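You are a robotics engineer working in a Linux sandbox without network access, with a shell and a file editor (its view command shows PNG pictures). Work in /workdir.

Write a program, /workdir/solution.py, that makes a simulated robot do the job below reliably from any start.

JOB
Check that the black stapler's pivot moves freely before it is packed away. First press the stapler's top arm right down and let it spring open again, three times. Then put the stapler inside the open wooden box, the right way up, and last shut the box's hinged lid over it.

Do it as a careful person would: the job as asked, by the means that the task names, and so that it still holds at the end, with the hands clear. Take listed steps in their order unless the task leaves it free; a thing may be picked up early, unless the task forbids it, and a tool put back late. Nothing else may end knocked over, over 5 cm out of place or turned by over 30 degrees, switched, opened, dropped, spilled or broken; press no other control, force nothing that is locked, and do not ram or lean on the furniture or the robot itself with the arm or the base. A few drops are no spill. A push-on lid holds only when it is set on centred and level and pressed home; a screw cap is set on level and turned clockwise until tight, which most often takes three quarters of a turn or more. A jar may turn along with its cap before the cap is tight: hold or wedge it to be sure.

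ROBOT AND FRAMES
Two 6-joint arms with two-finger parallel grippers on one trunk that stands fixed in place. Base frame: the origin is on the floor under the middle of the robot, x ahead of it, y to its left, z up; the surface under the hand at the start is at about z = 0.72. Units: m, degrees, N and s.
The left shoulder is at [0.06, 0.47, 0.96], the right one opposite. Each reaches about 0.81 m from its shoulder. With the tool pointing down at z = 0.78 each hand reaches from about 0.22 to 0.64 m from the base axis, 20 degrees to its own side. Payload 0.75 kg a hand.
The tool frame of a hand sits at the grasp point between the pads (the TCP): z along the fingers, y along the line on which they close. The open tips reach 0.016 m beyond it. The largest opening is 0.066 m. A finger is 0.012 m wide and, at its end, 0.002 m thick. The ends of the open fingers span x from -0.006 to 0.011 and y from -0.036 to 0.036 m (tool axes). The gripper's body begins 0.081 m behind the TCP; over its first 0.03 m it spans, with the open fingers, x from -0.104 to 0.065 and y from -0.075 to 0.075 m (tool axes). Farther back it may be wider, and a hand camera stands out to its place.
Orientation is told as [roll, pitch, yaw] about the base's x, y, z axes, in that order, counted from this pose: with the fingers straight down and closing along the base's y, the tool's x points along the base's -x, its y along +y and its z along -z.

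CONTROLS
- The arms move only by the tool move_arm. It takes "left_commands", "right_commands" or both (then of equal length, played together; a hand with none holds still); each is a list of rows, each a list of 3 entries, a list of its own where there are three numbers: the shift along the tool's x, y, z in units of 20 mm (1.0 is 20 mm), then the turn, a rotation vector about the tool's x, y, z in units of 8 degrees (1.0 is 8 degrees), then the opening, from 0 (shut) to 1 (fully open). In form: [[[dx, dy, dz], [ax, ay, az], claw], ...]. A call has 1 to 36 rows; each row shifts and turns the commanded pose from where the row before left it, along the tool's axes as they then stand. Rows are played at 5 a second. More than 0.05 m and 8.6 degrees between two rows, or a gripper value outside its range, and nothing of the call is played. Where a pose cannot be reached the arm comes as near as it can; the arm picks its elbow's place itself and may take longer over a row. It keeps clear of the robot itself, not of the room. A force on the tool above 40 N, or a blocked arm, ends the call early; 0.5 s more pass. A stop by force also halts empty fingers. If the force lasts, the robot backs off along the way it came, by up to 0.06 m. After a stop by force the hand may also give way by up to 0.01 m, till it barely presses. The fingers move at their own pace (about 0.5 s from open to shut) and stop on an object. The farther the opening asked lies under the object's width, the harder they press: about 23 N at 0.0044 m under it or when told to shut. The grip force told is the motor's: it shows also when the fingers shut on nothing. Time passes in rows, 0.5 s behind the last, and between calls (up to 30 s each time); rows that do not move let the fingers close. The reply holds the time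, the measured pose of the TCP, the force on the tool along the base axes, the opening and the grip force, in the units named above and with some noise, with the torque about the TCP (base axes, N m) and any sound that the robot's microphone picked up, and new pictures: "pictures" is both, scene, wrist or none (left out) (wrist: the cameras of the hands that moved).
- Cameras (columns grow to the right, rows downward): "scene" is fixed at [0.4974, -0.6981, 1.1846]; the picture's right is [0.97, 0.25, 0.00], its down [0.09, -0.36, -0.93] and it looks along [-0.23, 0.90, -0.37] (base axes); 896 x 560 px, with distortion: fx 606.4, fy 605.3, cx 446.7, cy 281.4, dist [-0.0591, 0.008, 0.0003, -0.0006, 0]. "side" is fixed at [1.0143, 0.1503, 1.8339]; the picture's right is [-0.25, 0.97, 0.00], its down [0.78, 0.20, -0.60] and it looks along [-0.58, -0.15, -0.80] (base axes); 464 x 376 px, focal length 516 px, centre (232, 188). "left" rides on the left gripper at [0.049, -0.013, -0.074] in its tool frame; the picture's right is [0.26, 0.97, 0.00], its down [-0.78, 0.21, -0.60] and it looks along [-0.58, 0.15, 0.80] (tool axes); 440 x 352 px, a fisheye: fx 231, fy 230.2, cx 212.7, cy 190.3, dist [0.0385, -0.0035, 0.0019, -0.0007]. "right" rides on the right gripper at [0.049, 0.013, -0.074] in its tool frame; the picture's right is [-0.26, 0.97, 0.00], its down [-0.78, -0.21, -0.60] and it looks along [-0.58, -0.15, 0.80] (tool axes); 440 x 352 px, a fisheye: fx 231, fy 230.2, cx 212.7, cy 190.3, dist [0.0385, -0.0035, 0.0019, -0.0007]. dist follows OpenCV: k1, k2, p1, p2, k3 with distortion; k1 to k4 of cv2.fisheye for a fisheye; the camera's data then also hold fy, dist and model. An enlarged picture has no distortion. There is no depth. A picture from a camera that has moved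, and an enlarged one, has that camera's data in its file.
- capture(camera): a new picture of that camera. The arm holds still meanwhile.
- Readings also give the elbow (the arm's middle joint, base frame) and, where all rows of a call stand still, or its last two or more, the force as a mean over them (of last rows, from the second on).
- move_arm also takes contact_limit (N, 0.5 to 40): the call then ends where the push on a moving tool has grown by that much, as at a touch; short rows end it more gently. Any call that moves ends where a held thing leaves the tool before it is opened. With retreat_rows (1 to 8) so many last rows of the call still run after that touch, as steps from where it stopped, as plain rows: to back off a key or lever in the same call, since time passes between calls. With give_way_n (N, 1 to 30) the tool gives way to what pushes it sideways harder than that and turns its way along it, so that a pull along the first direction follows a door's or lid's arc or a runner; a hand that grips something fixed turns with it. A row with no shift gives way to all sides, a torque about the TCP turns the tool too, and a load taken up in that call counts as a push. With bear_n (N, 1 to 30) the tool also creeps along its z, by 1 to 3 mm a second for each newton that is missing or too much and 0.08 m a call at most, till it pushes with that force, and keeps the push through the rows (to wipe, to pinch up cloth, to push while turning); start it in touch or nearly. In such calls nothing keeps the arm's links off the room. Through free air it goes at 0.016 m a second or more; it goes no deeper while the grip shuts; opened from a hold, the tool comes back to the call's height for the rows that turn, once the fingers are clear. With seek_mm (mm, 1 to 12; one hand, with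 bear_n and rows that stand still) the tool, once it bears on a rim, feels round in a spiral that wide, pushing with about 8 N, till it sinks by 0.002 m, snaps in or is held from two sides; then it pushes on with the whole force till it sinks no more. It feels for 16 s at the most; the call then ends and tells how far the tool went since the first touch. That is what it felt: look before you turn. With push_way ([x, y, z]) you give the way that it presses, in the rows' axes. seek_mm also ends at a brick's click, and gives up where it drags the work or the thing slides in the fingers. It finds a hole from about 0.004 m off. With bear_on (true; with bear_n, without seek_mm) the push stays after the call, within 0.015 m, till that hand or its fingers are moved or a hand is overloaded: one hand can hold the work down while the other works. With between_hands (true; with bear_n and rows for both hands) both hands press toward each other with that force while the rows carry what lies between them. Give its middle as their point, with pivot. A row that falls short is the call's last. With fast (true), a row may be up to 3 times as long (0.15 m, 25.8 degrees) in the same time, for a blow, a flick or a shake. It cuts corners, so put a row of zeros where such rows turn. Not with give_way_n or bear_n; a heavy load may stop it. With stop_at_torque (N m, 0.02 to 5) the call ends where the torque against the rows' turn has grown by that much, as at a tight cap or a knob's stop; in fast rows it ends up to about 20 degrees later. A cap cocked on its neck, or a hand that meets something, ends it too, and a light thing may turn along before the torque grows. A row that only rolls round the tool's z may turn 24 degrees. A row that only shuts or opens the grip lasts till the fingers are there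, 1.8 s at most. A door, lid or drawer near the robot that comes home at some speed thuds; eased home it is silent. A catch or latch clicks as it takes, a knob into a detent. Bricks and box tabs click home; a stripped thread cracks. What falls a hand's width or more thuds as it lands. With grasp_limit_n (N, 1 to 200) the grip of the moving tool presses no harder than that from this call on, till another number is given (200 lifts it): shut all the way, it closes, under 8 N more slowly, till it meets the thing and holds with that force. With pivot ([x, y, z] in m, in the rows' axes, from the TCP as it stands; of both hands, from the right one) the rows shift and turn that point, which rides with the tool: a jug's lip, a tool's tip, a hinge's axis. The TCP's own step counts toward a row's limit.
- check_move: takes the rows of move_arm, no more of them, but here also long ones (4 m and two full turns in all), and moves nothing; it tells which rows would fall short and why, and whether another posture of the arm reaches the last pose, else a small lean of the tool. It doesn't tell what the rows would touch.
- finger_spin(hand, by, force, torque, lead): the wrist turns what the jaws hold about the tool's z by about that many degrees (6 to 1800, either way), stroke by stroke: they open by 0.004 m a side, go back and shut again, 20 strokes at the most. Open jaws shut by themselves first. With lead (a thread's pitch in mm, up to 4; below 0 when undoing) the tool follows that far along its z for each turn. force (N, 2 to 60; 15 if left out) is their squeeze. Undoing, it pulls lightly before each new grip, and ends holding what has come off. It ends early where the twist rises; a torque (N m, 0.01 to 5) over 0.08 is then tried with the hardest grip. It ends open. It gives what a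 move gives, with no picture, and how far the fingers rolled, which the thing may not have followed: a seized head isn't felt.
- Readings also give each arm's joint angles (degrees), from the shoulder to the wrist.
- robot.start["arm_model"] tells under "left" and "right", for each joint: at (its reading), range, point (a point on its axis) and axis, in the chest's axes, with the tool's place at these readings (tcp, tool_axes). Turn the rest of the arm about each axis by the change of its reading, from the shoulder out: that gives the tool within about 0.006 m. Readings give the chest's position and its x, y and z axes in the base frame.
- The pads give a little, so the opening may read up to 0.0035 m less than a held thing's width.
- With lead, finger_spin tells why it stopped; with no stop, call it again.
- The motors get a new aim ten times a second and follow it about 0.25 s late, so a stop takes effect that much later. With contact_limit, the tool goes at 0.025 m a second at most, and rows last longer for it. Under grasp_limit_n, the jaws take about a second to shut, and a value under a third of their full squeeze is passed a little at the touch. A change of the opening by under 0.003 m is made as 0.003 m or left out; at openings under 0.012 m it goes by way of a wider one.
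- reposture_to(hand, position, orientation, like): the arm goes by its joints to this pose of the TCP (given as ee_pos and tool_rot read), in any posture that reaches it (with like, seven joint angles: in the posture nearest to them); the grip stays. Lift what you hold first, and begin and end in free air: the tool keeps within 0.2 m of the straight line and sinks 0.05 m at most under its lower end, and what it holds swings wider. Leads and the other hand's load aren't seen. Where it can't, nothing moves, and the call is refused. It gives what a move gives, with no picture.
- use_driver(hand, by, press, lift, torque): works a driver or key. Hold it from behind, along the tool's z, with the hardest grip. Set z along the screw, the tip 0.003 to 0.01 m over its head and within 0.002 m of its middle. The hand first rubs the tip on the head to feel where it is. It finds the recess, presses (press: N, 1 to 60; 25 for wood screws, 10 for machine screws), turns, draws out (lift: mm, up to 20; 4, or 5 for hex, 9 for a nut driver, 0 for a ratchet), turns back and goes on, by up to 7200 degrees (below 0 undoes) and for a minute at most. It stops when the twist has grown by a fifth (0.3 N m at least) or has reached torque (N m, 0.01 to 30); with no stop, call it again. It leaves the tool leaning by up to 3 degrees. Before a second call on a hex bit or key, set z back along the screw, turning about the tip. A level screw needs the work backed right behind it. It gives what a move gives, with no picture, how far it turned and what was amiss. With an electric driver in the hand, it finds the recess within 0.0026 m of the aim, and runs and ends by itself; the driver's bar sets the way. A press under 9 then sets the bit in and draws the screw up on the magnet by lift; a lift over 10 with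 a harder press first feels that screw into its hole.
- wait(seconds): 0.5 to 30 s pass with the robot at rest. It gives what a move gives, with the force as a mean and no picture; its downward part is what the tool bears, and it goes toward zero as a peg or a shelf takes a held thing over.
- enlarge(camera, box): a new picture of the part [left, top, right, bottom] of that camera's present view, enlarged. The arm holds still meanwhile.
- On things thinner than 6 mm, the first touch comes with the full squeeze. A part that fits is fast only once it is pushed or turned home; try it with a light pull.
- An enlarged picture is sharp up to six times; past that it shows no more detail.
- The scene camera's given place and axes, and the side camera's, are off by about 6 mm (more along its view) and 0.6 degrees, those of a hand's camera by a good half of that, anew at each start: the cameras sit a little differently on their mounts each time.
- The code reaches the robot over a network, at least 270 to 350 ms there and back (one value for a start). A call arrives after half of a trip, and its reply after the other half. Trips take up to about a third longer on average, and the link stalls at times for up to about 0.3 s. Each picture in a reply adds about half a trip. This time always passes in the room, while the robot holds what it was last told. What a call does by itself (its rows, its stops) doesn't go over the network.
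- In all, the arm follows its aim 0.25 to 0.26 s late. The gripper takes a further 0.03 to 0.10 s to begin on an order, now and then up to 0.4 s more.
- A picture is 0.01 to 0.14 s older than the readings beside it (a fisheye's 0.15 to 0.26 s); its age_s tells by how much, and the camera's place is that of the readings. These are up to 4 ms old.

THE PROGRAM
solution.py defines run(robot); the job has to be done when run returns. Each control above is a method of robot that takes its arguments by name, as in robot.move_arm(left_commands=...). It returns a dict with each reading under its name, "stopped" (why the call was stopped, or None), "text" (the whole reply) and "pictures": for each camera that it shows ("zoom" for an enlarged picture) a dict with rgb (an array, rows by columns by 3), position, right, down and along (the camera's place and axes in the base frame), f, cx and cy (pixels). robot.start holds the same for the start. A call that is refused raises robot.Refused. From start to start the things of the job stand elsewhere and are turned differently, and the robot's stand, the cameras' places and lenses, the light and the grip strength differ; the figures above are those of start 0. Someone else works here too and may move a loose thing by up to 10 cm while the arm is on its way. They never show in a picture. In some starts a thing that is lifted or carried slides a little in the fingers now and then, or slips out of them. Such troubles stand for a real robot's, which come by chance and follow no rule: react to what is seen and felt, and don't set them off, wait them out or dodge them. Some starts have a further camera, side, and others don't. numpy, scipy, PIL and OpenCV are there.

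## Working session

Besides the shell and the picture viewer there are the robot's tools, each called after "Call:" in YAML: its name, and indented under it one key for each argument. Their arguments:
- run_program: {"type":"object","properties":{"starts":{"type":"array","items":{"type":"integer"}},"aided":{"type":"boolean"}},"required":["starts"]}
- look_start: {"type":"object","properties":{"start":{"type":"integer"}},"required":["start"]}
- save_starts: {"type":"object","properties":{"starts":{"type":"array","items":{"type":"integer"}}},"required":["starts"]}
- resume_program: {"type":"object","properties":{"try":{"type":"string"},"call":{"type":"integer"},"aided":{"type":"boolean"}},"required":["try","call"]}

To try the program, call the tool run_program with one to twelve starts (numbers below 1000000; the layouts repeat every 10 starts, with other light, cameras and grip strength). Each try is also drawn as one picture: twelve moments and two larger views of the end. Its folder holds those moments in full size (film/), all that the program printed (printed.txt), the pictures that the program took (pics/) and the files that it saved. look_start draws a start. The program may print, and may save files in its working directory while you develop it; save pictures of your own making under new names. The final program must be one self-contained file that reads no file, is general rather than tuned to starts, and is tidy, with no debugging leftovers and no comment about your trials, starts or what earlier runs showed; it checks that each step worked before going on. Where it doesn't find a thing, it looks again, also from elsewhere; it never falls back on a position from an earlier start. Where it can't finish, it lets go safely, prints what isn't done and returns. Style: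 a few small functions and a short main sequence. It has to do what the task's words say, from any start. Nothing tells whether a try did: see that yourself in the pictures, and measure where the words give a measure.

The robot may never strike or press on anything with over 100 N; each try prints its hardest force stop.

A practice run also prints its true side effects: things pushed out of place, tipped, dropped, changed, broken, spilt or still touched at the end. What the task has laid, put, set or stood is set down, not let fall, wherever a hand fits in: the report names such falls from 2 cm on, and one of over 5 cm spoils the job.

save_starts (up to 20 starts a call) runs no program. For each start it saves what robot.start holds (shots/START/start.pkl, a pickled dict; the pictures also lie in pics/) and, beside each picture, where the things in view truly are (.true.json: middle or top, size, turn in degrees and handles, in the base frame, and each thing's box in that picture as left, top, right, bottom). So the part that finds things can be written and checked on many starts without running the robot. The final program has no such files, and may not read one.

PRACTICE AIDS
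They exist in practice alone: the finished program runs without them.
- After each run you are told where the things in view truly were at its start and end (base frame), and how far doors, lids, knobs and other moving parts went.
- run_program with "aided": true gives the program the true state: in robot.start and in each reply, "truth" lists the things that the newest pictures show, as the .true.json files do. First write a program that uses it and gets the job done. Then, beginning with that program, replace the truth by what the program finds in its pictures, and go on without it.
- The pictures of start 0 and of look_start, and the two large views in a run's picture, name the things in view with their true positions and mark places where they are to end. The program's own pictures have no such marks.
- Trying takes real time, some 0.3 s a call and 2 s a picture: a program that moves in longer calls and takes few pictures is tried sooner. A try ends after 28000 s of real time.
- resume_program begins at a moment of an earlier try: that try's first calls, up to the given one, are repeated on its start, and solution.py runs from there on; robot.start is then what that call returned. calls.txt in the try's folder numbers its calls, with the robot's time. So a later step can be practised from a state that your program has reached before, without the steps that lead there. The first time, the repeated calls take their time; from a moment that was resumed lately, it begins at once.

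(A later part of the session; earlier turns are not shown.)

```bash
cd /workdir; cat dev/p3_arm.py dev/p4_plan.py
```

```text
# ---------------------------------------------------------------- arms

class Arm:
    """One arm: what it can reach, and moves to true poses in spite of its soft joints."""
    LINK, HAND, SPAN = 0.303, 0.2, 0.594
    SAG = 0.022  # how far a rising hand trails its command
    BUMP = 12  # a push from below that the joints' friction does not explain

    def __init__(self, robot, side):
        self.robot, self.side = robot, side
        self.shoulder = np.array([0.06, 0.47 if side == "left" else -0.47, 0.96])
        self.error = np.zeros(6)  # true pose against read pose, in the wrist's axes
        self.doubt = np.repeat((3 * DEG, 0.005), 3)
        self.read(robot.start)
        self.command, self.opening = self.reading, OPEN
        self.load = None  # pose of the held stapler in the tool frame

    def read(self, reply):
        self.reading = frame(reply[self.side + "_ee_pos"], reply[self.side + "_tool_rot"]) @ DOWN
        self.width, self.push = reply[self.side + "_grip_width"], reply[self.side + "_ft_force"][2]

    def posture(self, position, pointing):
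        """Elbow, wrist, and the tool's axes when the wrist is not rolled."""
        wrist = position - self.HAND * pointing
        out = wrist - self.shoulder
        bend = np.sqrt(np.maximum(self.LINK ** 2 - length(out) ** 2 / 4, 0))
        elbow = self.shoulder + out / 2 + bend[..., None] * unit(np.cross(out, np.cross(UP, out)))
        across = unit(np.cross(wrist - elbow, pointing))
        return elbow, wrist, np.stack([np.cross(across, pointing), across, pointing], -1)

    def axes(self, poses):
        return self.posture(poses[..., :3, 3], poses[..., :3, 2])[2]

    def roll(self, poses):
        turn = self.axes(poses).swapaxes(-1, -2) @ poses[..., :3, :3]
        return np.arctan2(turn[..., 1, 0], turn[..., 0, 0]) / DEG

    def corrected(self, poses, sign=1):
        """The true poses for read ones; with sign -1, the other way round."""
        motion = sign * self.error.reshape(2, 3) @ self.axes(poses).swapaxes(-1, -2)
        return twist(motion.reshape(poses.shape[:-2] + (6,)), poses[..., :3, 3]) @ poses

    @property
    def pose(self):
        return self.corrected(self.reading)

    @property
    def lag(self):
        """How far the command is ahead of the hand."""
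        return untwist(self.command @ np.linalg.inv(self.reading), self.reading[:3, 3])

    def learn(self, seen_error):
        """Takes in that the hand's camera saw things turned and shifted by that much."""
        self.error -= (seen_error.reshape(2, 3) @ self.axes(self.reading)).ravel()
        self.doubt = np.maximum(0.6 * self.doubt, np.repeat((1.5 * DEG, 0.003), 3))

    def balls(self, poses, opening, load=None):
        """Centres and radii of balls that fill hand, load and arm at these poses."""
        hand = hand_balls(opening)
        if load is not None:
            hand = np.vstack([hand, np.column_stack([place(load, Stapler.BALLS[:, :3]), Stapler.BALLS[:, 3]])])
        elbow, wrist, _ = self.posture(poses[..., :3, 3], poses[..., :3, 2])
        links = [end + np.linspace(0.2, 1, 6)[:, None] * (elbow[..., None, :] - end)
                 for end in (wrist[..., None, :], self.shoulder)]
        return np.concatenate([place(poses, hand[:, :3]), *links], -2), np.r_[hand[:, 3], [0.035] * 12]

    def strain(self, poses):
        """How near the poses lie to the joints' limits; over 1 is too near."""
        poses = self.corrected(poses, -1)
        elbow, wrist, axes = self.posture(poses[..., :3, 3], poses[..., :3, 2])
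        span, sideways = length(wrist - self.shoulder), unit(np.cross(UP, wrist - self.shoulder))
        pitch = angle(unit(wrist - elbow), poses[..., :3, 2])
        degrees = np.min([pitch - 15, 121 - pitch, 95 - angle(sideways, axes[..., 1]),
                          166 - np.abs(self.roll(poses))], axis=0)
        return np.exp((span - self.SPAN) / 0.011) + np.exp((0.22 - span) / 0.02) + np.exp(-degrees / 4)

    def risk(self, poses, solids, opening=OPEN, load=None, skip=0, room=0.007):
        """Strain, plus how near the hand (from ball skip on) comes to things; over 1 is too near."""
        centres, radii = self.balls(poses, opening, load)
        gaps = distance(centres[..., skip:-6, :], [SHELF, *solids]) - radii[skip:-6]
        body = slice(FINGER_BALLS, len(hand_balls(opening)))
        headroom = centres[..., body, 2] - radii[body] - CLUTTER
        return self.strain(poses) + np.exp((room - np.minimum(gaps.min(-1), headroom.min(-1))) / 0.008)

    def way(self, knots, goal, count):
        """Poses along straight legs through the knots; the hand leans out where it must to reach."""
        ends = np.array([self.pose, goal])
        run = np.r_[0, np.cumsum(length(np.diff(knots, axis=0)) + 1e-6)]
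        steps = np.linspace(0, run[-1], count)
        position = np.column_stack([np.interp(steps, run, column) for column in knots.T])
        blend = np.interp(steps, run[[1, -2]], (0, 1))
        pointing = unit(ends[0, :3, 2] + blend[:, None] * (ends[1] - ends[0])[:3, 2])
        limit = np.maximum(length(ends[:, :3, 3] - self.HAND * ends[:, :3, 2] - self.shoulder), self.SPAN - 0.04)
        for _ in range(12):
            out = position - self.HAND * pointing - self.shoulder
            span = np.minimum(length(out), np.interp(blend, (0, 1), limit))
            pointing = unit(position - self.shoulder - unit(out) * span[:, None])
        poses = frame(position, np.outer(np.interp(blend, (0, 1), self.roll(ends)), UP))
        poses[:, :3, :3] = self.posture(position, pointing)[2] @ poses[:, :3, :3]
        return poses

    def route(self, goal, solids):
        """The knots of a short way that keeps well clear of the solids and ends going down."""
        start, end = self.pose[:3, 3], goal[:3, 3]
        aside, best = unit(np.cross(UP, end - start)), (np.inf, None)
        for height, detour in grid((0, 0.88, 0.92, 0.97, 1.02, 1.06), (0, -0.06, 0.06, -0.13, 0.13, -0.2, 0.2)):
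            first, last = (np.r_[point[:2], max(point[2], height)] for point in (start, end + 0.015 * UP))
            for share in (0.5,) if detour == 0 else (0.25, 0.5, 0.75):
                knots = np.array([start, first, first + share * (last - first) + detour * aside, last, end])
                cost = length(np.diff(knots, axis=0)).sum()
                if cost < best[0]:
                    risks = self.risk(self.way(knots, goal, 30), solids, self.width, self.load, room=0.022)
                    cost += np.maximum(risks - np.linspace(risks[0], risks[-1], 30), 0).max() + 0.3 * risks.mean()
                    best = min(best, (cost, knots), key=lambda entry: entry[0])
        return best[1]

    def play(self, poses, openings, step=0.03):
        """Commands the poses in turn, in rows no longer than step; tells why the arm was stopped, if it was."""
        rows = []
        for pose, opening in zip(poses, np.broadcast_to(openings, len(poses))):
            turn = Rotation.from_matrix(self.command[:3, :3].T @ pose[:3, :3]).as_rotvec()
            shift = local(self.command, pose[None, :3, 3])[0]
            count = int(max(length(shift) / step, length(turn) / (8 * DEG))) + 1
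            rows += [[(Rotation.from_rotvec(-turn * index / count).apply(shift) / count / 0.02).tolist(),
                      (turn / count / (8 * DEG)).tolist(), float(opening / OPEN)] for index in range(count)]
            self.command, self.opening = pose, opening
        for first in range(0, len(rows), 36):
            reply = self.robot.move_arm(**{self.side + "_commands": rows[first:first + 36]}, pictures="none")
            self.read(reply)
            if reply["stopped"]:
                self.command = self.reading
                return reply["stopped"]
        return None

    def move(self, poses, opening=None, step=0.012, lead=np.zeros(6), touching=False):
        """Goes through true poses, with the commands ahead of them by lead."""
        aims = [twist(lead, pose[:3, 3]) @ self.corrected(pose, -1) for pose in poses]
        reason = self.play(aims, self.opening if opening is None else opening, step)
        if self.load is not None and self.width < 0.02:
            self.load = None
            raise Trouble("the stapler slipped out of the fingers")
        if reason:
            raise Trouble(f"the {self.side} arm was stopped: {reason}")
        if self.push > self.BUMP and not touching:
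            raise Trouble(f"the {self.side} hand met something")

    def settle(self, goal, within=0.003, touching=False):
        """Goes to a goal close by, down in short steps, and makes up for what the hand falls short."""
        for _ in range(4 + int(max((self.pose - goal)[2, 3], 0) / 0.013)):
            off = (self.pose - goal)[:3, 3]
            if length(off * (1, 1, 1 if off[2] > 0 else 0.5)) < within and apart(self.pose, goal) < 3 * within:
                return
            lead = self.lag * (off[2] * self.lag[5] < 2e-5)
            self.move([raised(goal, max(off[2] - 0.013, 0))], lead=lead, touching=touching)

    def feel(self, goal, depth, force, hard=False):
        """Creeps down, to depth under the goal at most, till the push has grown by force; tells whether it has.

        With hard, it goes on till the hand also stands still.
        """
        lead, free = self.lag, max(self.push, 4)
        for height in np.arange((self.pose - goal)[2, 3] - 0.0035, -depth - 0.025, -0.0035):
            before = self.pose[2, 3]
            self.move([raised(goal, height)], lead=lead, touching=True)
            if self.push > free + force and not (hard and self.pose[2, 3] < before - 0.0015):
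                return True
            if self.pose[2, 3] < goal[2, 3] - depth:
                break
        return False

    def lift(self, height):
        self.move([raised(self.pose, height + self.SAG)])

    def travel(self, goal, solids, opening=None):
        """Goes through free air to about the goal."""
        knots, step = self.route(goal, solids), 0.03 if self.load is None else 0.02
        turn = np.ptp(self.roll(np.array([self.pose, goal])))
        poses = self.way(knots, goal, int(length(np.diff(knots, axis=0)).sum() / step + turn / 8) + 3)
        poses[1:, 2, 3] += np.where(np.diff(poses[:, 2, 3]) > 0.002, self.SAG, 0.01)
        self.move([*poses[1:-1], goal], opening, 0.04)

    def grip(self, opening):
        self.play([self.command] * 2, opening)


# ---------------------------------------------------------------- plans

HOVER = 0.085  # how far above its goal the hand stops to look
WIDE, LET_GO = 0.058, 0.045  # the openings that go down over the stapler, and that free it
SAFE = 3  # the highest risk that a plan may run


def placed(solids, pose):
    return [(pose @ solid, half) for solid, half in solids]


def cheapest(options, costs, risks):
    """(cost, option) for the best of the options; the cost is infinite where none is safe."""
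    totals = np.where(risks < SAFE, costs + risks, np.inf)
    return totals.min(), options[totals.argmin()]


def column_risk(arm, poses, solids, opening):
    """The risk of coming straight down to the poses from the height of a look."""
    column = np.array([raised(poses, height) for height in (0, HOVER / 2, HOVER)])
    risks = arm.strain(column).max(0)
    near = risks < SAFE
    risks[near] = arm.risk(column[:, near], solids, opening).max(0)
    return risks


def plan_press(arm, stapler_pose, solids):
    """(cost, hand pose in the stapler's frame) for the fingertips on the front of its top arm."""
    pitch, yaw = grid(range(-35, 36, 5), range(0, 360, 15)).T
    poses = frame((-0.046, 0, 0.059), np.column_stack([0 * pitch, pitch, yaw])) @ DOWN
    poses = poses @ frame(np.column_stack([np.clip(pitch / 3000, -0.005, 0.005) - 0.002, 0 * pitch, 0 * pitch - 0.016]))
    costs = 0.1 * (pitch / 30) ** 2 + 0.5 * np.sin(yaw * DEG) ** 2 + apart(stapler_pose @ poses, arm.pose) / 2
    risks = np.maximum(column_risk(arm, stapler_pose @ poses, solids, OPEN),
                       arm.risk(raised(stapler_pose @ poses, -0.02), solids, 0.01))
    return cheapest(poses, costs, risks)


def grips():
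    """Hand poses on the stapler's top arm, in its frame, and how awkward each is."""
    along, lean, pitch, flip = grid((-0.015, 0, 0.015), (-20, 0, 20), range(-35, 36, 5), (0, 180)).T
    poses = frame(np.outer(along, (1, 0, -0.12)) + (0, 0, 0.045), np.column_stack([lean, pitch, 0 * lean]))
    costs = 0.1 * (pitch / 30) ** 2 + 0.15 * (along / 0.015) ** 2 + 0.15 * np.abs(lean)
    return poses @ frame(turn=np.outer(flip, UP)) @ DOWN, costs


def plan_berth(arm, box_pose, grip):
    """(cost, the stapler's pose in the box's frame) for putting it in with that grip."""
    x, y, tilt, yaw, flip = grid((0, 0.01, 0.02), (-0.008, 0, 0.008), (-7, 0, 7), range(-16, 17, 8), (-90, 90)).T
    poses = frame(np.column_stack([x, y, Box.FLOOR + 0.001 * np.abs(tilt)]), np.column_stack([0 * x, tilt, yaw + flip]))
    gaps = distance(place(poses, Stapler.BALLS[:, :3]), BOX.body[1:]) - Stapler.BALLS[:, 3]
    return cheapest(poses, np.exp((0.007 - gaps.min(1)) / 0.008) + 0.04 * np.abs(tilt),
                    column_risk(arm, box_pose @ poses @ grip, placed(BOX.solids, box_pose), LET_GO))


def plan_pick(arm, stapler_pose, box_pose):
    """(cost, grip) for taking the stapler, if possible so that it can go straight into the box."""
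    poses, costs = grips()
    risks = column_risk(arm, stapler_pose @ poses, placed(BOX.solids, box_pose), WIDE)
    best = np.argsort(costs + risks)[:60]
    onward = [min(plan_berth(arm, box_pose, poses[index])[0], SAFE) if risks[index] < SAFE else 0 for index in best]
    return cheapest(poses[best], costs[best] + onward + apart(stapler_pose @ poses[best], arm.pose) / 2, risks[best])


def plan_rest(arm, spots, box_pose, arms):
    """(cost, spot) for standing the held stapler on the table, where one of the arms can take it on to the box."""
    solids, onward, (poses, costs) = placed(BOX.solids, box_pose), np.full(len(spots), 2.0 * SAFE), grips()
    for other, grip in itertools.product(arms, poses[costs < 0.14]):
        cost = plan_berth(other, box_pose, grip)[0]
        if cost < np.inf:
            onward = np.minimum(onward, cost + column_risk(other, spots @ grip, solids, WIDE))
    hands = spots @ np.linalg.inv(arm.load)
    return cheapest(spots, onward + apart(hands, arm.pose), column_risk(arm, hands, solids, LET_GO))


LID_ANGLES = np.array([104, 90, 75, 60, 45, 30, 20, 12, 5])
LID_OPENINGS = np.interp(LID_ANGLES, (18, 50, 80, 104), (OPEN, 0.04, 0.04, OPEN))


def lid_sweeps():
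    """Ways in the box's frame that take the lid's edge between the fingers from open to shut.

    Each has two poses that lead in, one for each of LID_ANGLES, and one that slides the finger out.
    """
    along, first, last, slant, flip = grid((-0.075, -0.045, 0.045, 0.075), (-10, 5, 20, 32), (20, 35, 50, 62),
                                           range(-45, 46, 15), (-90, 90)).T[..., None]
    lean = last + (first - last) * LID_ANGLES / Box.LID_OPEN
    hand = frame(turn=np.stack(np.broadcast_arrays(slant, lean, 0), -1)) @ frame(turn=flip[..., None] * UP) @ DOWN
    skew = (lean + LID_ANGLES - 90) * DEG
    tip = np.broadcast_arrays(0.12 - LID_OPENINGS * np.maximum(np.sin(skew), 0), along,
                              -LID_OPENINGS / 2 * np.cos(skew) * LID_ANGLES / Box.LID_OPEN)
    lids = np.array([Box.lid_frame(degrees) for degrees in LID_ANGLES])
    forward = hand[..., :3, 1] * np.sign(hand[..., :1, 1])
    hand[..., :3, 3] = (place(lids, np.stack(tip, -1)[..., None, :])[..., 0, :]
                        - forward * LID_OPENINGS[:, None] / 2 - 0.016 * hand[..., :3, 2])
    back = unit(UP - hand[:, :1, :3, 2])
    sweeps = np.concatenate([frame(back * [[0.06], [0.03]]) @ hand[:, :1], hand, frame((0.04, 0, 0.008)) @ hand[:, -1:]], 1)
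    return sweeps, (0.1 * (slant / 30) ** 2 + 0.2 * ((last - 60) / 20) ** 2 + 0.05 * ((first - 5) / 20) ** 2
                    + 0.05 * (along / 0.075) ** 2)[:, 0]


def plan_lid(arm, box_pose):
    """(cost, sweep in the box's frame) for shutting the lid."""
    sweeps, costs = lid_sweeps()
    best = np.argsort(costs + arm.strain(box_pose @ sweeps).max(1))[:200]
    poses, lids = box_pose @ sweeps[best], box_pose @ np.array([Box(degrees).lid[0][0] for degrees in LID_ANGLES])
    risks = np.maximum(
        arm.risk(poses[:, :3], placed(BOX.solids, box_pose), room=0).max(1),
        arm.risk(poses[:, 2:-1], placed(BOX.body, box_pose) + [(lids, BOX.lid[0][1])], skip=FINGER_BALLS).max(1))
    return cheapest(sweeps[best], costs[best], risks)


def plan_view(arm, point, solids, facing=None):
    """(cost, pose) for a look at the point through the hand's camera; low and square to facing, if given."""
    bearing, away = grid(range(0, 360, 20), (0.08, 0.13, 0.18)).T
    poses = (frame((*point[:2], 1.0 if facing is None else 0.93), np.outer(bearing, UP))
             @ frame(np.outer(away, (-1, 0, 0)), (0, -12, 0)) @ DOWN)
    costs = np.array([2.0 * hidden(point[None], eye, [SHELF, *solids])[0] for eye in place(poses, HAND_EYE)[:, 0]])
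    if facing is not None:
        costs += np.abs(poses[:, :3, 0] @ facing) - 3 * away
    return cheapest(poses, costs, arm.risk(poses, solids, load=arm.load, room=0.025))
```

```bash
cd /workdir; cat dev/p5_job.py
```

```text
# ---------------------------------------------------------------- the work cell

STANDING = np.array([1e-4, 1e-4, 4 * DEG, 0.012, 0.012, 1e-4])  # doubt about a standing thing's pose
HELD = np.repeat((6 * DEG, 0.007), 3)
HALF_TURN = frame(turn=(0, 0, 180))


class Thing:
    def __init__(self, name, shape):
        self.name, self.pose = name, None
        self.shape, self.shapes = shape, [shape]  # as last seen, and as it may now be

    @property
    def solids(self):
        return [] if self.pose is None else placed(self.shape.solids, self.pose)


class Cell:
    """The robot, and what it knows of box and stapler."""

    def __init__(self, robot):
        self.robot = robot
        self.arms = [Arm(robot, side) for side in ("left", "right")]
        self.fixed = [camera for camera in ("scene", "side") if camera in robot.start["pictures"]]
        self.box, self.stapler = Thing("box", BOX), Thing("stapler", STAPLER)
        self.surveyed, self.presses, self.set_down = False, 0, True

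    @property
    def holder(self):
        return next((arm for arm in self.arms if arm.load is not None), None)

    def obstacles(self, thing=None):
        """The solids of all that stands on the table, but for that thing."""
        things = [self.box] if self.holder else [self.box, self.stapler]
        return [solid for other in things if other is not thing for solid in other.solids]

    def picture(self, camera):
        carrier, cover = None, []
        for arm in self.arms:
            centres, radii = arm.balls(arm.pose, arm.width)
            if camera == arm.side:
                carrier = arm
                cover.append(np.column_stack([centres, radii + 0.004])[:FINGER_BALLS])
            else:
                cover.append(np.column_stack([centres, radii + 0.012]))
        return Picture(self.robot.capture(camera=camera)["pictures"][camera], np.vstack(cover), carrier)

    def pictures(self, *arms):
        return [self.picture(camera) for camera in self.fixed + [arm.side for arm in arms]]

    def accept(self, thing, match):
        """Takes over the thing's pose, and what it tells about the cameras."""
        thing.shape, thing.pose = match.shape, match.pose
        for picture, error, count, score in zip(match.pictures, match.state[1:], match.counts, match.scores):
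            if count > 40 and score > 0.5:
                picture.shift(np.linalg.inv(twist(error, picture.pivot)))
                picture.doubt, picture.bias = 0.3 * picture.doubt, np.zeros(6)
                if picture.arm:
                    picture.arm.learn(error)

    def spots(self, thing, reach):
        """Points on the table or the box's floor, within reach of where the thing was last."""
        spots = grid(np.arange(0.18, 0.85, 0.012), np.arange(-0.6, 0.6, 0.012), [TABLE])
        if thing.pose is not None:
            spots = spots[length((spots - thing.pose[:3, 3])[:, :2]) < reach]
        if thing is self.stapler:
            spots[distance(spots + 0.003 * UP, self.box.solids) < 0, 2] += Box.FLOOR
            spots = spots[distance(spots + 0.02 * UP, self.box.solids) > 0.01]
        return spots

    def find(self, thing, pictures, reach=0.14):
        """Finds the thing within reach of where it was last; tells whether it did."""
        solids = placed(STAPLER.solids, self.holder.pose @ self.holder.load) if self.holder else self.obstacles(thing)
        last = [] if thing.pose is None else [upright(thing.pose)]
        matches = [Match(shape, pose, pictures, STANDING, solids) for shape in thing.shapes for pose in last]
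        if not any(match.convincing and match.score > 0.63 for match in matches):
            matches += [Match(shape, pose, pictures, STANDING, solids) for shape in thing.shapes
                        for pose in guesses(shape, pictures, self.spots(thing, reach), solids, last)]
        matches = [match for match in matches if match.convincing]
        if matches:
            self.accept(thing, max(matches, key=lambda match: match.evidence + sum(
                6 * match.pose[:3, 0] @ pose[:3, 0] for pose in last)))
        return bool(matches)

    def free_spots(self, pictures):
        """Poses in which the stapler would stand on bare table."""
        points = grid(np.arange(0.1, 0.75, 0.012), np.arange(-0.55, 0.55, 0.012), [TABLE])
        bare = np.any([picture.shows(points, self.obstacles()) & (picture.sample(points, BARE) < 0.6)
                       for picture in pictures], axis=0) & (distance(points, self.obstacles()) > 0.01)
        spots = frame(grid(np.arange(0.25, 0.6, 0.04), np.arange(-0.4, 0.4, 0.04), [TABLE])[:, None],
                      grid([0], [0], range(0, 360, 20))).reshape(-1, 4, 4)
        return spots[[distance(points[~bare], placed(STAPLER.solids, spot)).min() > 0.03 for spot in spots]]

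    def park(self, arm):
        """Takes the hand up and to its own side, out of the fixed cameras' way."""
        goals = frame(grid((0.2, 0.3), arm.shoulder[1] * np.array([0.6, 0.85, 1.2, 1.4]), [1.06])) @ DOWN
        middle = np.mean([thing.pose[:3, 3] for thing in (self.box, self.stapler) if thing.pose is not None]
                         or [(0.45, 0, TABLE)], axis=0)
        sight = np.vstack([np.linspace(self.robot.start["pictures"][camera]["position"], middle, 30)
                           for camera in self.fixed])
        clear = length(arm.balls(goals, OPEN)[0][:, :, None] - sight).min((1, 2))
        costs = arm.strain(goals) - np.minimum(clear, 0.2) + 0.1 * length(goals[:, :3, 3] - arm.pose[:3, 3])
        if apart(arm.pose, goals[costs.argmin()]) > 0.06:
            arm.travel(goals[costs.argmin()], self.obstacles())

    def choose(self, plan, arms=None):
        """The arm with the cheapest plan, and that plan; the other arm makes room."""
        (cost, best), arm = min(((plan(arm), arm) for arm in arms or self.arms), key=lambda entry: entry[0][0])
        if cost == np.inf:
            raise Trouble("there is no room or reach for it")
        for other in self.arms:
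            if other is not arm:
                self.park(other)
        return arm, best

    def view(self, point, facing=None):
        """Pictures from all cameras, after a free hand has gone to look at the point."""
        arm, pose = self.choose(lambda arm: plan_view(arm, point + 0.05 * UP, self.box.solids, facing),
                                [arm for arm in self.arms if arm.load is None])
        arm.travel(pose, self.obstacles(), OPEN)
        return self.pictures(arm)

    def search(self, thing, pictures):
        """Finds the thing anywhere on the table, if need be by looking from elsewhere."""
        points = [] if thing.pose is None else [thing.pose[:3, 3]]
        points += list(grid((0.33, 0.55), (0.25, 0, -0.25), [TABLE]))
        while not self.find(thing, pictures, 1.5):
            if not points:
                raise Impasse(f"the {thing.name} is not to be found")
            with contextlib.suppress(Trouble):
                pictures = self.view(points.pop(0))
        return pictures

    def find_nose(self, pictures):
        """Makes sure which end of the stapler is its nose."""
        for second_look in (False, True):
            pose = self.stapler.pose
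            ends = [Match(STAPLER, pose @ turn, pictures, STANDING, self.box.solids) for turn in (np.eye(4), HALF_TURN)]
            self.accept(self.stapler, max(ends, key=lambda match: match.evidence))
            if second_look or abs(ends[0].evidence - ends[1].evidence) > 20:
                return
            pictures = self.view(pose[:3, 3], pose[:3, 0])

    def survey(self):
        """Takes the hands out of the way, and finds box and stapler anew."""
        self.withdraw()
        pictures = self.search(self.box, self.pictures())
        if self.box.shape is BOX and not self.holder:
            self.find_nose(self.search(self.stapler, pictures))
        self.surveyed = True

    def confirm(self, arm, thing):
        """Looks whether the thing is where it was thought to be; gives the pictures."""
        before, pictures = thing.pose, self.pictures(arm)
        if not self.find(thing, pictures):
            raise Trouble(f"the {thing.name} is not to be seen")
        if apart(before, thing.pose) > 0.02:
            raise Shifted(f"the {thing.name} is not where it was")
        return pictures

    def hover(self, arm, thing, relative):
        """Brings the hand to a pose in the thing's frame, and looks."""
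        arm.travel(thing.pose @ relative, self.obstacles(), OPEN if arm.load is None else None)
        return self.confirm(arm, thing)

    def close_in(self, arm, relative, height):
        """Brings the hand to that height over a pose in the stapler's frame, looking on the way and at the end."""
        if apart(arm.pose, raised(self.stapler.pose @ relative, HOVER)) > 0.02:
            self.hover(arm, self.stapler, raised(relative, HOVER))
        arm.settle(raised(self.stapler.pose @ relative, height))
        self.confirm(arm, self.stapler)

    def withdraw(self):
        """Lifts the hands off whatever they were at, and parks them."""
        for arm in self.arms:
            if arm.pose[2, 3] < 0.85:
                if arm.load is None:
                    arm.grip(max(arm.opening, LET_GO))
                arm.lift(0.87 - arm.pose[2, 3])
            self.park(arm)


# ---------------------------------------------------------------- the job

def press_once(arm, touch):
    """Pushes the top arm down till it stands hard, and lifts the fingers off it."""
    arm.grip(0.01)
    arm.settle(raised(touch, 0.008))
    went_down = arm.feel(touch, 0.032, 11, hard=True) and (arm.pose - touch)[2, 3] < -0.005
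    arm.lift(0.04)
    if not went_down:
        raise Trouble("the stapler's arm was not felt to go right down")


def test_pivot(cell):
    stapler, box = cell.stapler, cell.box
    while cell.presses < 3:
        arm, touch = cell.choose(lambda arm: plan_press(arm, stapler.pose, box.solids))
        cell.close_in(arm, touch, 0.016)
        press_once(arm, stapler.pose @ touch)
        pictures = cell.hover(arm, stapler, raised(touch, HOVER))
        sprung, stuck = (Match(shape, stapler.pose, pictures, STANDING, box.solids).evidence
                         for shape in (STAPLER, PRESSED_STAPLER))
        if stuck > sprung + 10:
            raise Impasse("the stapler's arm does not spring open")
        cell.presses += 1


def check_load(cell, arm, pictures):
    """Measures how the stapler now sits in the fingers."""
    match = Match(STAPLER, arm.pose @ arm.load, pictures, HELD, cell.box.solids)
    if match.score > 0.4:
        cell.accept(cell.stapler, match)
        arm.load = np.linalg.inv(arm.pose) @ match.pose


def pick_up(cell):
    stapler = cell.stapler
    arm, grip = cell.choose(lambda arm: plan_pick(arm, stapler.pose, cell.box.pose))
    cell.close_in(arm, grip, 0.045)
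    arm.grip(WIDE)
    arm.settle(stapler.pose @ grip)
    arm.grip(0)
    if not (0.025 < arm.width < 0.042 and cell.find(stapler, cell.pictures(arm))
            and apart(arm.pose, stapler.pose @ grip) < 0.025):
        raise Trouble("the fingers did not close on the stapler's middle")
    arm.load, cell.set_down = np.linalg.inv(arm.pose) @ stapler.pose, False
    arm.lift(HOVER)
    check_load(cell, arm, cell.pictures(arm))


def put_down(cell, arm, target):
    """Lowers the held stapler till it is felt to stand at the target, and lets go."""
    goal = target @ np.linalg.inv(arm.load)
    arm.settle(raised(goal, HOVER - 0.01), 0.004)
    arm.settle(raised(goal, 0.02))
    if not arm.feel(goal, 0.025, 3.5):
        raise Trouble("the stapler was not felt to stand")
    arm.load, cell.stapler.pose, cell.set_down = None, target, True
    arm.grip(LET_GO)
    arm.lift(HOVER)
    arm.grip(OPEN)


def put_on_table(cell):
    arm = cell.holder
    spots = cell.free_spots(cell.pictures(arm))
    if not len(spots):
        raise Trouble("no free place on the table is to be seen")
    _, spot = cell.choose(lambda arm: plan_rest(arm, spots, cell.box.pose, cell.arms), [arm])
    arm.travel(raised(spot @ np.linalg.inv(arm.load), HOVER), cell.obstacles())
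    check_load(cell, arm, cell.pictures(arm))
    put_down(cell, arm, spot)


def put_in_box(cell):
    def plan(arm):
        return plan_berth(arm, cell.box.pose, np.linalg.inv(arm.load))

    if plan(cell.holder)[0] == np.inf:
        return put_on_table(cell)
    arm, berth = cell.choose(plan, [cell.holder])
    check_load(cell, arm, cell.hover(arm, cell.box, raised(berth @ np.linalg.inv(arm.load), HOVER)))
    put_down(cell, arm, cell.box.pose @ cell.choose(plan, [arm])[1])
    pictures = cell.pictures(arm)
    if not (cell.find(cell.box, pictures) and cell.find(cell.stapler, pictures)):
        raise Trouble("the stapler is not seen to stand in the box")


def is_packed(cell):
    corners = local(cell.box.pose, place(cell.stapler.pose, Stapler.BALLS[:, :3]))
    return cell.set_down and np.all(np.abs(corners[:, :2]) < Box.INNER)


def pack_stapler(cell):
    for _ in range(3):
        if is_packed(cell):
            return
        if not cell.holder:
            pick_up(cell)
        put_in_box(cell)
    if not is_packed(cell):
        raise Impasse("the stapler cannot be brought into the box")


def shut_lid(cell):
    box = cell.box
    if box.shape is SHUT_BOX:
        return
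    arm, sweep = cell.choose(lambda arm: plan_lid(arm, box.pose))
    cell.hover(arm, box, sweep[0])
    sweep = box.pose @ sweep
    arm.settle(sweep[0], 0.005)
    box.shapes = [BOX, SHUT_BOX]
    arm.move(sweep[1:-3], [OPEN, *LID_OPENINGS[:-2]], 0.007)
    arm.settle(sweep[-3], touching=True)
    arm.move(sweep[-2:], step=0.004, lead=arm.lag, touching=True)
    arm.lift(0.06)
    cell.park(arm)
    if not cell.find(box, cell.pictures()) or box.shape is BOX:
        raise Trouble("the lid is not seen to be shut")


def attempt(cell, step):
    """Does a step, looking round and trying again after trouble; tells whether it got done."""
    for _ in range(8):
        try:
            if not cell.surveyed:
                cell.survey()
            step(cell)
            return True
        except (Trouble, Impasse, cell.robot.Refused) as trouble:
            print(f"{step.__name__}: {trouble}")
            cell.surveyed = isinstance(trouble, Shifted)
            if isinstance(trouble, Impasse):
                break
    return False


def let_go(cell):
    """Sets down what is held, and takes the hands away."""
    for step in [put_on_table] * bool(cell.holder) + [Cell.withdraw]:
        with contextlib.suppress(Trouble, cell.robot.Refused):
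            step(cell)


def run(robot):
    cell = Cell(robot)
    steps = {test_pivot: "press the stapler three times", pack_stapler: "put it in the box", shut_lid: "shut the lid"}
    for index, step in enumerate(steps):
        if not attempt(cell, step):
            let_go(cell)
            print("Not done:", "; ".join(list(steps.values())[index:]))
            return
```

```bash
cd /workdir; cat dev/lg.sh; for d in runs/013_*; do echo $d; tail -1 $d/log.txt; grep -c . $d/log.txt; grep "PRINT\|!!" $d/log.txt | sort | uniq -c | head; tail -1 $d/calls.txt; done
```

```text
# lg.sh run from to [width]
awk -v a=$2 -v b=$3 '{ if ($1 ~ /^[0-9]+$/) n=$1; if (n>=a && n<=b) print }' runs/$1/log.txt | sed "s/  */ /g; s/\[ /[/g; s/ \]/]/g; s/, None, None//; s/('stapler arm'[^)]*), //; s/settle<settle/settle/" | cut -c1-${4:-200}
runs/013_start16
mem 229 cpu 37
240
      4    !! heard: thud
      1 PRINT test_pivot: the stapler's arm was not felt to go right down
236 313.4 s capture
runs/013_start18
mem 201 cpu 29
156
      4    !! heard: thud
151 206.9 s capture
runs/013_start19
mem 203 cpu 31
152
      4    !! heard: thud
148 225.8 s capture
runs/013_start21
mem 205 cpu 33
150
      4    !! heard: thud
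145 214.3 s capture
runs/013_start22
mem 206 cpu 33
162
      4    !! heard: thud
      1    !! right hand out of reach, approached as far as the arm can: row 11 (row 11: the arm would meet the robot's body; short by 0.004 m and 0.0 degrees)
157 226.6 s capture
runs/013_start8
mem 200 cpu 31
157
      4    !! heard: thud
153 212.0 s capture
```

```bash
cd /workdir; grep -n "PRINT" runs/013_start16/log.txt; grep -v "truth" runs/013_start16/log.txt | cut -c1-220 | head -90
```

```text
34:PRINT test_pivot: the stapler's arm was not felt to go right down
  1 t=2 l travel<park at [0.2    0.2812 1.0603] lag [ 0.  -0.8  0.3  0.4  0.2 -0. ] F [6.9, -7.3, 5.0] w 0.0661 span 0.382 
  2 t=5 r travel<park at [ 0.3001 -0.2808  1.0573] lag [ 0.1  1.2 -2.7 -0.   0.5  0.1] F [11.2, 9.5, 6.6] w 0.0661 span 0.427 
  4 SEE box [  0.5738  -0.0735   0.72     0.       0.     -56.6   ] [0.67 0.77] [257 197] ev 184 others [(184, 4)]
  4 SEE stapler [  0.372    0.1217   0.72    -0.       0.     -96.1   ] [0.82 0.79] [139  90] ev 115 others []
  4 SEE stapler [  0.3717   0.1214   0.72    -0.       0.     -96.1   ] [0.82 0.79] [139  90] ev 116 others [(51, 150)]
  5 t=22 l travel<hover at [0.3782 0.1661 0.8881] lag [ 1.4 -3.1  8.1 -0.6 -0.4 -0.1] F [0.7, -2.1, 6.3] w 0.0661 span 0.456 
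  8 SEE stapler [  0.3722   0.1283   0.72    -0.      -0.     -96.6   ] [0.82 0.68 0.79] [138  47 105] ev 137 others [] [-1.  -3.4 -0.1 -3.   0.9 14. ]
  9 t=25 l settle<settle at [0.3775 0.1755 0.8593] lag [ 1.7 -3.7  6.3 -0.9 -1.1  0.1] F [-2.9, 2.4, 2.5] w 0.0661 span 0.454 
 10 t=26 l settle<settle at [0.3764 0.1776 0.8473] lag [ 1.1 -2.4  7.5 -0.7 -0.5 -0.1] F [1.3, -2.6, 5.9] w 0.0661 span 0.454 
 11 t=28 l settle<settle at [0.3781 0.1763 0.8339] lag [ 2.2 -2.3  7.3 -0.7 -0.3  0.2] F [2.3, -1.2, 4.4] w 0.0661 span 0.452 
 12 t=29 l settle<settle at [0.3779 0.1765 0.821 ] lag [ 3.1 -2.1  7.5 -0.9 -0.3  0.3] F [2.3, -1.6, 6.0] w 0.0661 span 0.448 
 13 t=30 l settle<settle at [0.3768 0.1762 0.8114] lag [ 2.9 -2.1  8.1 -1.  -0.3  0.2] F [1.8, -0.8, 6.1] w 0.0661 span 0.446 
      settled [-0.9  0.2  0.4 -0.  -0.1 -0. ]
 16 SEE stapler [  0.3696   0.129    0.72     0.      -0.     -96.9   ] [0.81 0.59 0.81] [129  14  83] ev 110 others [] [-0.9 -3.5  0.3 -3.2  1.8 11.5]
 17 t=33 l grip<press_once at [0.3767 0.1769 0.8113] lag [ 1.9 -2.   5.5 -0.6 -0.5  0.1] F [1.5, -0.6, 4.3] w 0.0104 span 0.446 
 18 t=34 l settle<settle at [0.3758 0.1769 0.8054] lag [ 2.9 -2.   8.  -0.6 -0.5 -0. ] F [1.4, -0.6, 5.9] w 0.0104 span 0.444 
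      settled [ 0.5  0.3  2.4 -0.  -0.  -0.2]
 19 t=35 l feel<press_once at [0.3752 0.1772 0.801 ] lag [ 3.3 -1.7  7.3 -0.7 -0.5 -0.2] F [1.2, -2.3, 5.4] w 0.0104 span 0.443 
 20 t=36 l feel<press_once at [0.3752 0.1772 0.7972] lag [ 3.3 -1.7  7.  -0.6 -0.4 -0.2] F [1.3, -1.1, 6.3] w 0.0104 span 0.443 
 21 t=37 l feel<press_once at [0.3753 0.1771 0.7933] lag [ 3.4 -1.8  6.6 -0.7 -0.5 -0.2] F [1.8, -1.2, 4.4] w 0.0104 span 0.442 
 22 t=38 l feel<press_once at [0.3748 0.1765 0.7895] lag [ 2.9 -2.4  6.3 -0.7 -0.5 -0.2] F [2.2, 0.1, 6.0] w 0.0104 span 0.442 
 23 t=39 l feel<press_once at [0.3746 0.1768 0.7864] lag [ 2.7 -2.1  6.7 -0.7 -0.5 -0.2] F [1.5, -1.6, 5.7] w 0.0104 span 0.441 
 24 t=40 l feel<press_once at [0.374  0.1772 0.782 ] lag [ 2.1 -1.7  5.8 -0.5 -0.3 -0.2] F [-1.7, 0.4, 5.5] w 0.0104 span 0.441 
 25 t=41 l feel<press_once at [0.3742 0.1769 0.7787] lag [ 2.3 -2.   6.  -0.6 -0.3 -0.2] F [-1.5, 2.6, 4.8] w 0.0104 span 0.441 
 26 t=42 l feel<press_once at [0.3745 0.1769 0.7756] lag [ 2.6 -2.   6.4 -0.5 -0.3 -0.2] F [-2.7, 1.7, 5.8] w 0.0104 span 0.441 
 27 t=43 l feel<press_once at [0.3744 0.1769 0.7724] lag [ 2.5 -2.   6.7 -0.5 -0.3 -0.2] F [-2.9, 2.9, 5.0] w 0.0104 span 0.441 
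 28 t=44 l feel<press_once at [0.3747 0.1767 0.7701] lag [ 2.8 -2.2  7.9 -0.6 -0.4 -0.2] F [-0.2, 0.2, 8.9] w 0.0101 span 0.441 
 29 t=45 l feel<press_once at [0.3744 0.1769 0.7672] lag [ 2.5 -2.   8.5 -0.5 -0.3 -0.2] F [-2.2, 3.5, 10.1] w 0.0101 span 0.441 
 30 t=46 l feel<press_once at [0.3746 0.177  0.7651] lag [ 2.7 -1.9  9.9 -0.5 -0.3 -0.1] F [-1.1, 2.2, 11.9] w 0.0098 span 0.441 
 31 t=47 l feel<press_once at [0.3745 0.177  0.7621] lag [ 2.6 -1.9 10.4 -0.5 -0.3 -0.1] F [-2.7, 3.8, 12.8] w 0.0098 span 0.441 
 32 t=49 l lift<press_once at [0.3672 0.1805 0.8103] lag [ -6.4   2.9 -13.5   1.    1.4  -0.3] F [0.0, 0.0, -9.3] w 0.0104 span 0.443 
PRINT test_pivot: the stapler's arm was not felt to go right down
 33 t=52 l grip<withdraw at [0.3678 0.1806 0.8109] lag [ -5.8   3.  -12.9   1.    1.4  -0.3] F [-3.0, 2.8, -0.5] w 0.0454 span 0.444 
 34 t=54 l lift<withdraw at [0.364  0.1836 0.8794] lag [ -3.    2.4 -12.3   0.8   1.1  -0.1] F [0.7, -0.6, -8.7] w 0.0454 span 0.458 
 35 t=58 l travel<park at [0.1994 0.2819 1.0581] lag [ 0.1 -0.6 -1.7  0.1  0.2 -0. ] F [5.5, -8.9, 6.5] w 0.0454 span 0.394 
 37 SEE box [  0.5757  -0.0735   0.72     0.       0.     -56.5   ] [0.67 0.78] [257 197] ev 184 others []
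 37 SEE stapler [  0.406    0.1659   0.72    -0.       0.     -88.6   ] [0.8 0.8] [141  92] ev 107 others []
 37 SEE stapler [  0.4059   0.1662   0.72    -0.       0.     -88.6   ] [0.8 0.8] [141  92] ev 116 others [(50, 150)]
 38 t=66 l travel<hover at [0.4038 0.2096 0.8896] lag [-0.5 -0.8  9.8 -0.7 -0.6  0.1] F [1.6, -2.4, 5.0] w 0.0661 span 0.46 
 41 SEE stapler [  0.4019   0.1769   0.72     0.      -0.     -89.1   ] [0.8  0.71 0.8 ] [141  50 114] ev 145 others [] [ 0.3 -3.9 -0.6 -4.8  1.7  8.2]
 42 t=69 l settle<settle at [0.4013 0.2207 0.8779] lag [ 0.  -1.2  8.2 -0.8 -0.3  0.1] F [0.2, -1.1, 6.3] w 0.0661 span 0.45 
 43 t=70 l settle<settle at [0.4014 0.2214 0.8648] lag [ 0.6 -0.9  8.2 -1.  -0.2  0.1] F [2.4, -0.7, 6.1] w 0.0661 span 0.446 
 44 t=71 l settle<settle at [0.401  0.2208 0.8519] lag [ 0.8 -1.1  8.6 -0.9 -0.3  0.2] F [2.8, -1.2, 5.7] w 0.0661 span 0.443 
 45 t=73 l settle<settle at [0.4014 0.22   0.8381] lag [ 1.3 -2.2  8.  -0.9 -0.3  0.3] F [2.4, 0.1, 6.0] w 0.0661 span 0.441 
 46 t=74 l settle<settle at [0.401  0.2205 0.825 ] lag [ 1.5 -2.8  8.2 -1.  -0.6  0.1] F [2.3, -1.5, 6.2] w 0.0661 span 0.437 
 47 t=75 l settle<settle at [0.4006 0.2209 0.8117] lag [ 1.2 -3.   8.1 -0.8 -0.7 -0. ] F [2.3, -0.6, 4.9] w 0.0661 span 0.436 
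      settled [-0.6  0.   0.7  0.2 -0.  -0.2]
 50 SEE stapler [  0.4011   0.1792   0.72     0.      -0.     -89.5   ] [0.8  0.64 0.8 ] [132  18 108] ev 124 others [] [ 0.2 -3.7 -0.3 -5.6  2.1  7.8]
 51 t=78 l grip<press_once at [0.4006 0.221  0.8092] lag [ 0.4 -2.6  5.3 -0.7 -0.4 -0. ] F [1.4, 0.6, 4.3] w 0.0098 span 0.435 
 52 t=80 l settle<settle at [0.4004 0.2216 0.8051] lag [ 0.4 -4.4  7.6 -0.7 -0.6 -0.1] F [1.4, -1.5, 6.4] w 0.0098 span 0.432 
      settled [-0.3 -1.6  2.1 -0.1 -0.2 -0.1]
 53 t=80 l feel<press_once at [0.4007 0.2235 0.8014] lag [ 0.6 -4.2  7.7 -0.8 -0.8 -0.1] F [1.3, -2.8, 6.6] w 0.0098 span 0.43 
 54 t=82 l feel<press_once at [0.4008 0.2234 0.7982] lag [ 0.7 -4.3  8.  -0.8 -0.8 -0.1] F [2.9, -1.6, 5.1] w 0.0098 span 0.43 
 55 t=82 l feel<press_once at [0.4008 0.2232 0.7946] lag [ 0.7 -4.5  7.9 -0.9 -0.9 -0.1] F [1.6, -2.3, 6.3] w 0.0098 span 0.43 
 56 t=84 l feel<press_once at [0.4013 0.2233 0.7903] lag [ 1.2 -4.4  7.1 -0.8 -0.8 -0.1] F [1.8, -2.9, 5.8] w 0.0098 span 0.43 
 57 t=84 l feel<press_once at [0.4011 0.2233 0.7869] lag [ 1.  -4.4  7.2 -0.8 -0.8 -0.1] F [1.3, -1.5, 6.5] w 0.0098 span 0.43 
 58 t=86 l feel<press_once at [0.4018 0.2236 0.7843] lag [ 1.7 -4.1  8.1 -0.9 -0.8 -0. ] F [2.0, -1.0, 6.7] w 0.0098 span 0.429 
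 59 t=86 l feel<press_once at [0.4021 0.224  0.781 ] lag [ 2.  -3.7  8.3 -0.9 -0.8 -0. ] F [1.1, -0.3, 8.2] w 0.0098 span 0.429 
 60 t=88 l feel<press_once at [0.4021 0.2248 0.7771] lag [ 2.  -2.9  7.9 -0.8 -0.7  0.1] F [-1.9, 2.4, 8.4] w 0.0098 span 0.429 
 61 t=89 l feel<press_once at [0.4027 0.2249 0.7746] lag [ 2.6 -2.8  8.9 -0.8 -0.8  0.1] F [1.4, 1.1, 10.3] w 0.0098 span 0.429 
   !! heard: thud
 62 t=90 l feel<press_once at [0.4027 0.2252 0.7715] lag [ 2.6 -2.5  9.3 -0.8 -0.8  0.1] F [1.3, 0.6, 11.1] w 0.0098 span 0.429 
 63 t=91 l feel<press_once at [0.4029 0.2254 0.7709] lag [ 2.8 -2.3 12.2 -0.8 -0.9  0.1] F [-3.4, 4.5, 16.6] w 0.0098 span 0.428 
 64 t=92 l feel<press_once at [0.4032 0.2253 0.7707] lag [ 3.1 -2.4 15.5 -0.9 -1.   0. ] F [-6.1, 7.4, 23.8] w 0.0098 span 0.428 
 65 t=94 l lift<press_once at [0.3978 0.2264 0.8206] lag [ -4.8   0.6 -11.6   0.9   1.6  -0.1] F [0.1, -0.3, -9.6] w 0.0098 span 0.435 
 66 t=96 l travel<hover at [0.4013 0.2217 0.8861] lag [ 1.  -1.8  6.4 -0.5 -0.4  0. ] F [2.9, -1.2, 4.2] w 0.0661 span 0.448 
 69 SEE stapler [  0.4022   0.1759   0.72     0.      -0.     -89.3   ] [0.8  0.69 0.8 ] [140  42 112] ev 140 others [] [ 0.8 -3.4 -0.4 -6.3  2.7  8.5]
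 70 t=100 l settle<settle at [0.4017 0.2196 0.8728] lag [ 1.4 -2.2  7.1 -1.1 -0.4  0.2] F [1.6, 0.0, 5.5] w 0.0661 span 0.445 
 71 t=101 l settle<settle at [0.4014 0.2199 0.8599] lag [ 1.5 -2.4  7.4 -1.  -0.4  0.1] F [2.3, -0.8, 6.7] w 0.0661 span 0.443 
 72 t=102 l settle<settle at [0.4006 0.2198 0.8468] lag [ 0.8 -2.6  7.6 -1.  -0.5 -0.2] F [1.8, -0.3, 5.7] w 0.0661 span 0.439 
 73 t=104 l settle<settle at [0.4014 0.2195 0.8325] lag [ 0.9 -3.1  6.5 -0.7 -0.3 -0.1] F [1.6, -2.5, 4.8] w 0.0661 span 0.438 
 74 t=105 l settle<settle at [0.4025 0.2191 0.8198] lag [ 2.1 -4.   7.1 -0.7 -0.6  0.1] F [1.7, -2.2, 6.2] w 0.0661 span 0.435 
 75 t=106 l settle<settle at [0.4003 0.2206 0.8106] lag [ 1.1 -3.5  6.9 -0.7 -0.8  0.2] F [1.2, -1.2, 5.7] w 0.0661 span 0.431 
      settled [-1.3  0.7 -0.4 -0.1 -0.1  0.1]
 78 SEE stapler [  0.4018   0.1784   0.72     0.      -0.     -89.6   ] [0.8  0.6  0.79] [132  18 108] ev 122 others [] [ 0.8 -3.   0.1 -6.8  2.8  8. ]
 79 t=109 l grip<press_once at [0.4006 0.2213 0.8098] lag [ 0.9 -2.6  5.7 -0.9 -0.5  0. ] F [-2.3, -0.1, 3.9] w 0.009 span 0.431 
 80 t=110 l settle<settle at [0.4014 0.221  0.8047] lag [ 1.1 -4.   7.7 -1.1 -0.2 -0.2] F [2.1, -2.0, 5.9] w 0.009 span 0.43 
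      settled [-0.1 -1.4  1.7 -0.2  0.3 -0.2]
 81 t=111 l feel<press_once at [0.4023 0.2233 0.8006] lag [ 2.1 -3.2  7.3 -0.7 -0.5  0.2] F [1.9, -1.4, 5.8] w 0.009 span 0.429 
 82 t=112 l feel<press_once at [0.4024 0.2234 0.7972] lag [ 2.2 -3.1  7.4 -0.7 -0.5  0.2] F [0.4, -1.0, 6.2] w 0.009 span 0.428 
 83 t=113 l feel<press_once at [0.4022 0.2235 0.7942] lag [ 2.  -2.9  7.9 -0.7 -0.6  0.2] F [2.9, -1.5, 5.3] w 0.009 span 0.427 
 84 t=114 l feel<press_once at [0.4025 0.2234 0.7902] lag [ 2.3 -3.1  7.4 -0.7 -0.5  0.2] F [1.5, -0.8, 5.8] w 0.009 span 0.428 
 85 t=115 l feel<press_once at [0.4026 0.2234 0.7867] lag [ 2.4 -3.1  7.4 -0.7 -0.5  0.1] F [0.5, -0.6, 6.4] w 0.009 span 0.427 
 86 t=116 l feel<press_once at [0.4025 0.2234 0.7843] lag [ 2.3 -3.   8.5 -0.7 -0.7  0.1] F [1.1, -0.7, 7.7] w 0.009 span 0.427 
 87 t=117 l feel<press_once at [0.403  0.2239 0.7811] lag [ 2.8 -2.5  8.8 -0.6 -0.7  0.1] F [2.2, -0.3, 7.6] w 0.009 span 0.427 
 88 t=118 l feel<press_once at [0.4032 0.224  0.7778] lag [ 3.  -2.4  9.  -0.6 -0.7  0.2] F [2.0, 0.5, 8.2] w 0.009 span 0.427 
 89 t=119 l feel<press_once at [0.4033 0.2245 0.7744] lag [ 3.1 -2.   9.1 -0.6 -0.7  0.2] F [1.8, -0.6, 9.8] w 0.009 span 0.426 
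   !! heard: thud
 90 t=120 l feel<press_once at [0.4033 0.2248 0.7712] lag [ 3.1 -1.7  9.4 -0.5 -0.7  0.2] F [1.9, 1.8, 11.2] w 0.009 span 0.426 
 91 t=121 l feel<press_once at [0.4038 0.2249 0.7705] lag [ 3.6 -1.6 12.2 -0.6 -0.7  0.2] F [-0.5, 3.0, 16.4] w 0.009 span 0.426 
```

```bash
cd /workdir; ls runs/013_start16 runs/013_start16/film; cat runs/013_start16/printed.txt | head -30; cat dev/see.py | head -50
```

```text
runs/013_start16:
calls.txt
film
film.png
log.pkl
log.txt
pics
printed.txt
solution.py

runs/013_start16/film:
00_0s.png
01_22s.png
02_54s.png
03_71s.png
04_101s.png
05_126s.png
06_157s.png
07_178s.png
08_228s.png
09_249s.png
10_308s.png
11_314s.png
test_pivot: the stapler's arm was not felt to go right down
# usage: see.py run  n1,n2,...   (SEE lines, drawn with their fit)  or cN (raw capture number N)
exec(open('/workdir/dev/vt.py').read())
P,PL=pickle.load(open(glob.glob(f'runs/{sys.argv[1]}*')[0]+'/log.pkl','rb')); ims=[]
for w in sys.argv[2].split(','):
    if w[0]=='c':
        for n,r in P:
            if n==int(w[1:]): ims+=[(255*(x['rgb'][...,::-1]/255.)**.75).astype(np.uint8) for x in r['pictures'].values()]
        continue
    for n,name,ang,pics,sol in PL:
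        if n==int(w.rstrip('w')):
            for k,data,eye,axes,cov,T in pics:
                if w[-1]=='w' and data.get('model')!='fisheye': continue
                p=Picture(data,np.zeros((0,4))); p.eye,p.axes,p.covered=eye,axes,cov
                im=cv2.resize((255*(data['rgb'][...,::-1]/255.)**.75).astype(np.uint8),None,fx=2,fy=2,interpolation=cv2.INTER_CUBIC)
                cs=cv2.findContours(cv2.resize(cov,None,fx=2,fy=2),cv2.RETR_LIST,cv2.CHAIN_APPROX_NONE)[0]; cv2.drawContours(im,cs,-1,(255,128,0),1)
                ims.append(draw(p,Stapler() if ang is None else Box(ang),T,sol,2,data.get('model')!='fisheye',im))
mont(ims,'m.png',int(sys.argv[3]) if len(sys.argv)>3 else 4,int(sys.argv[4]) if len(sys.argv)>4 else 400)
```

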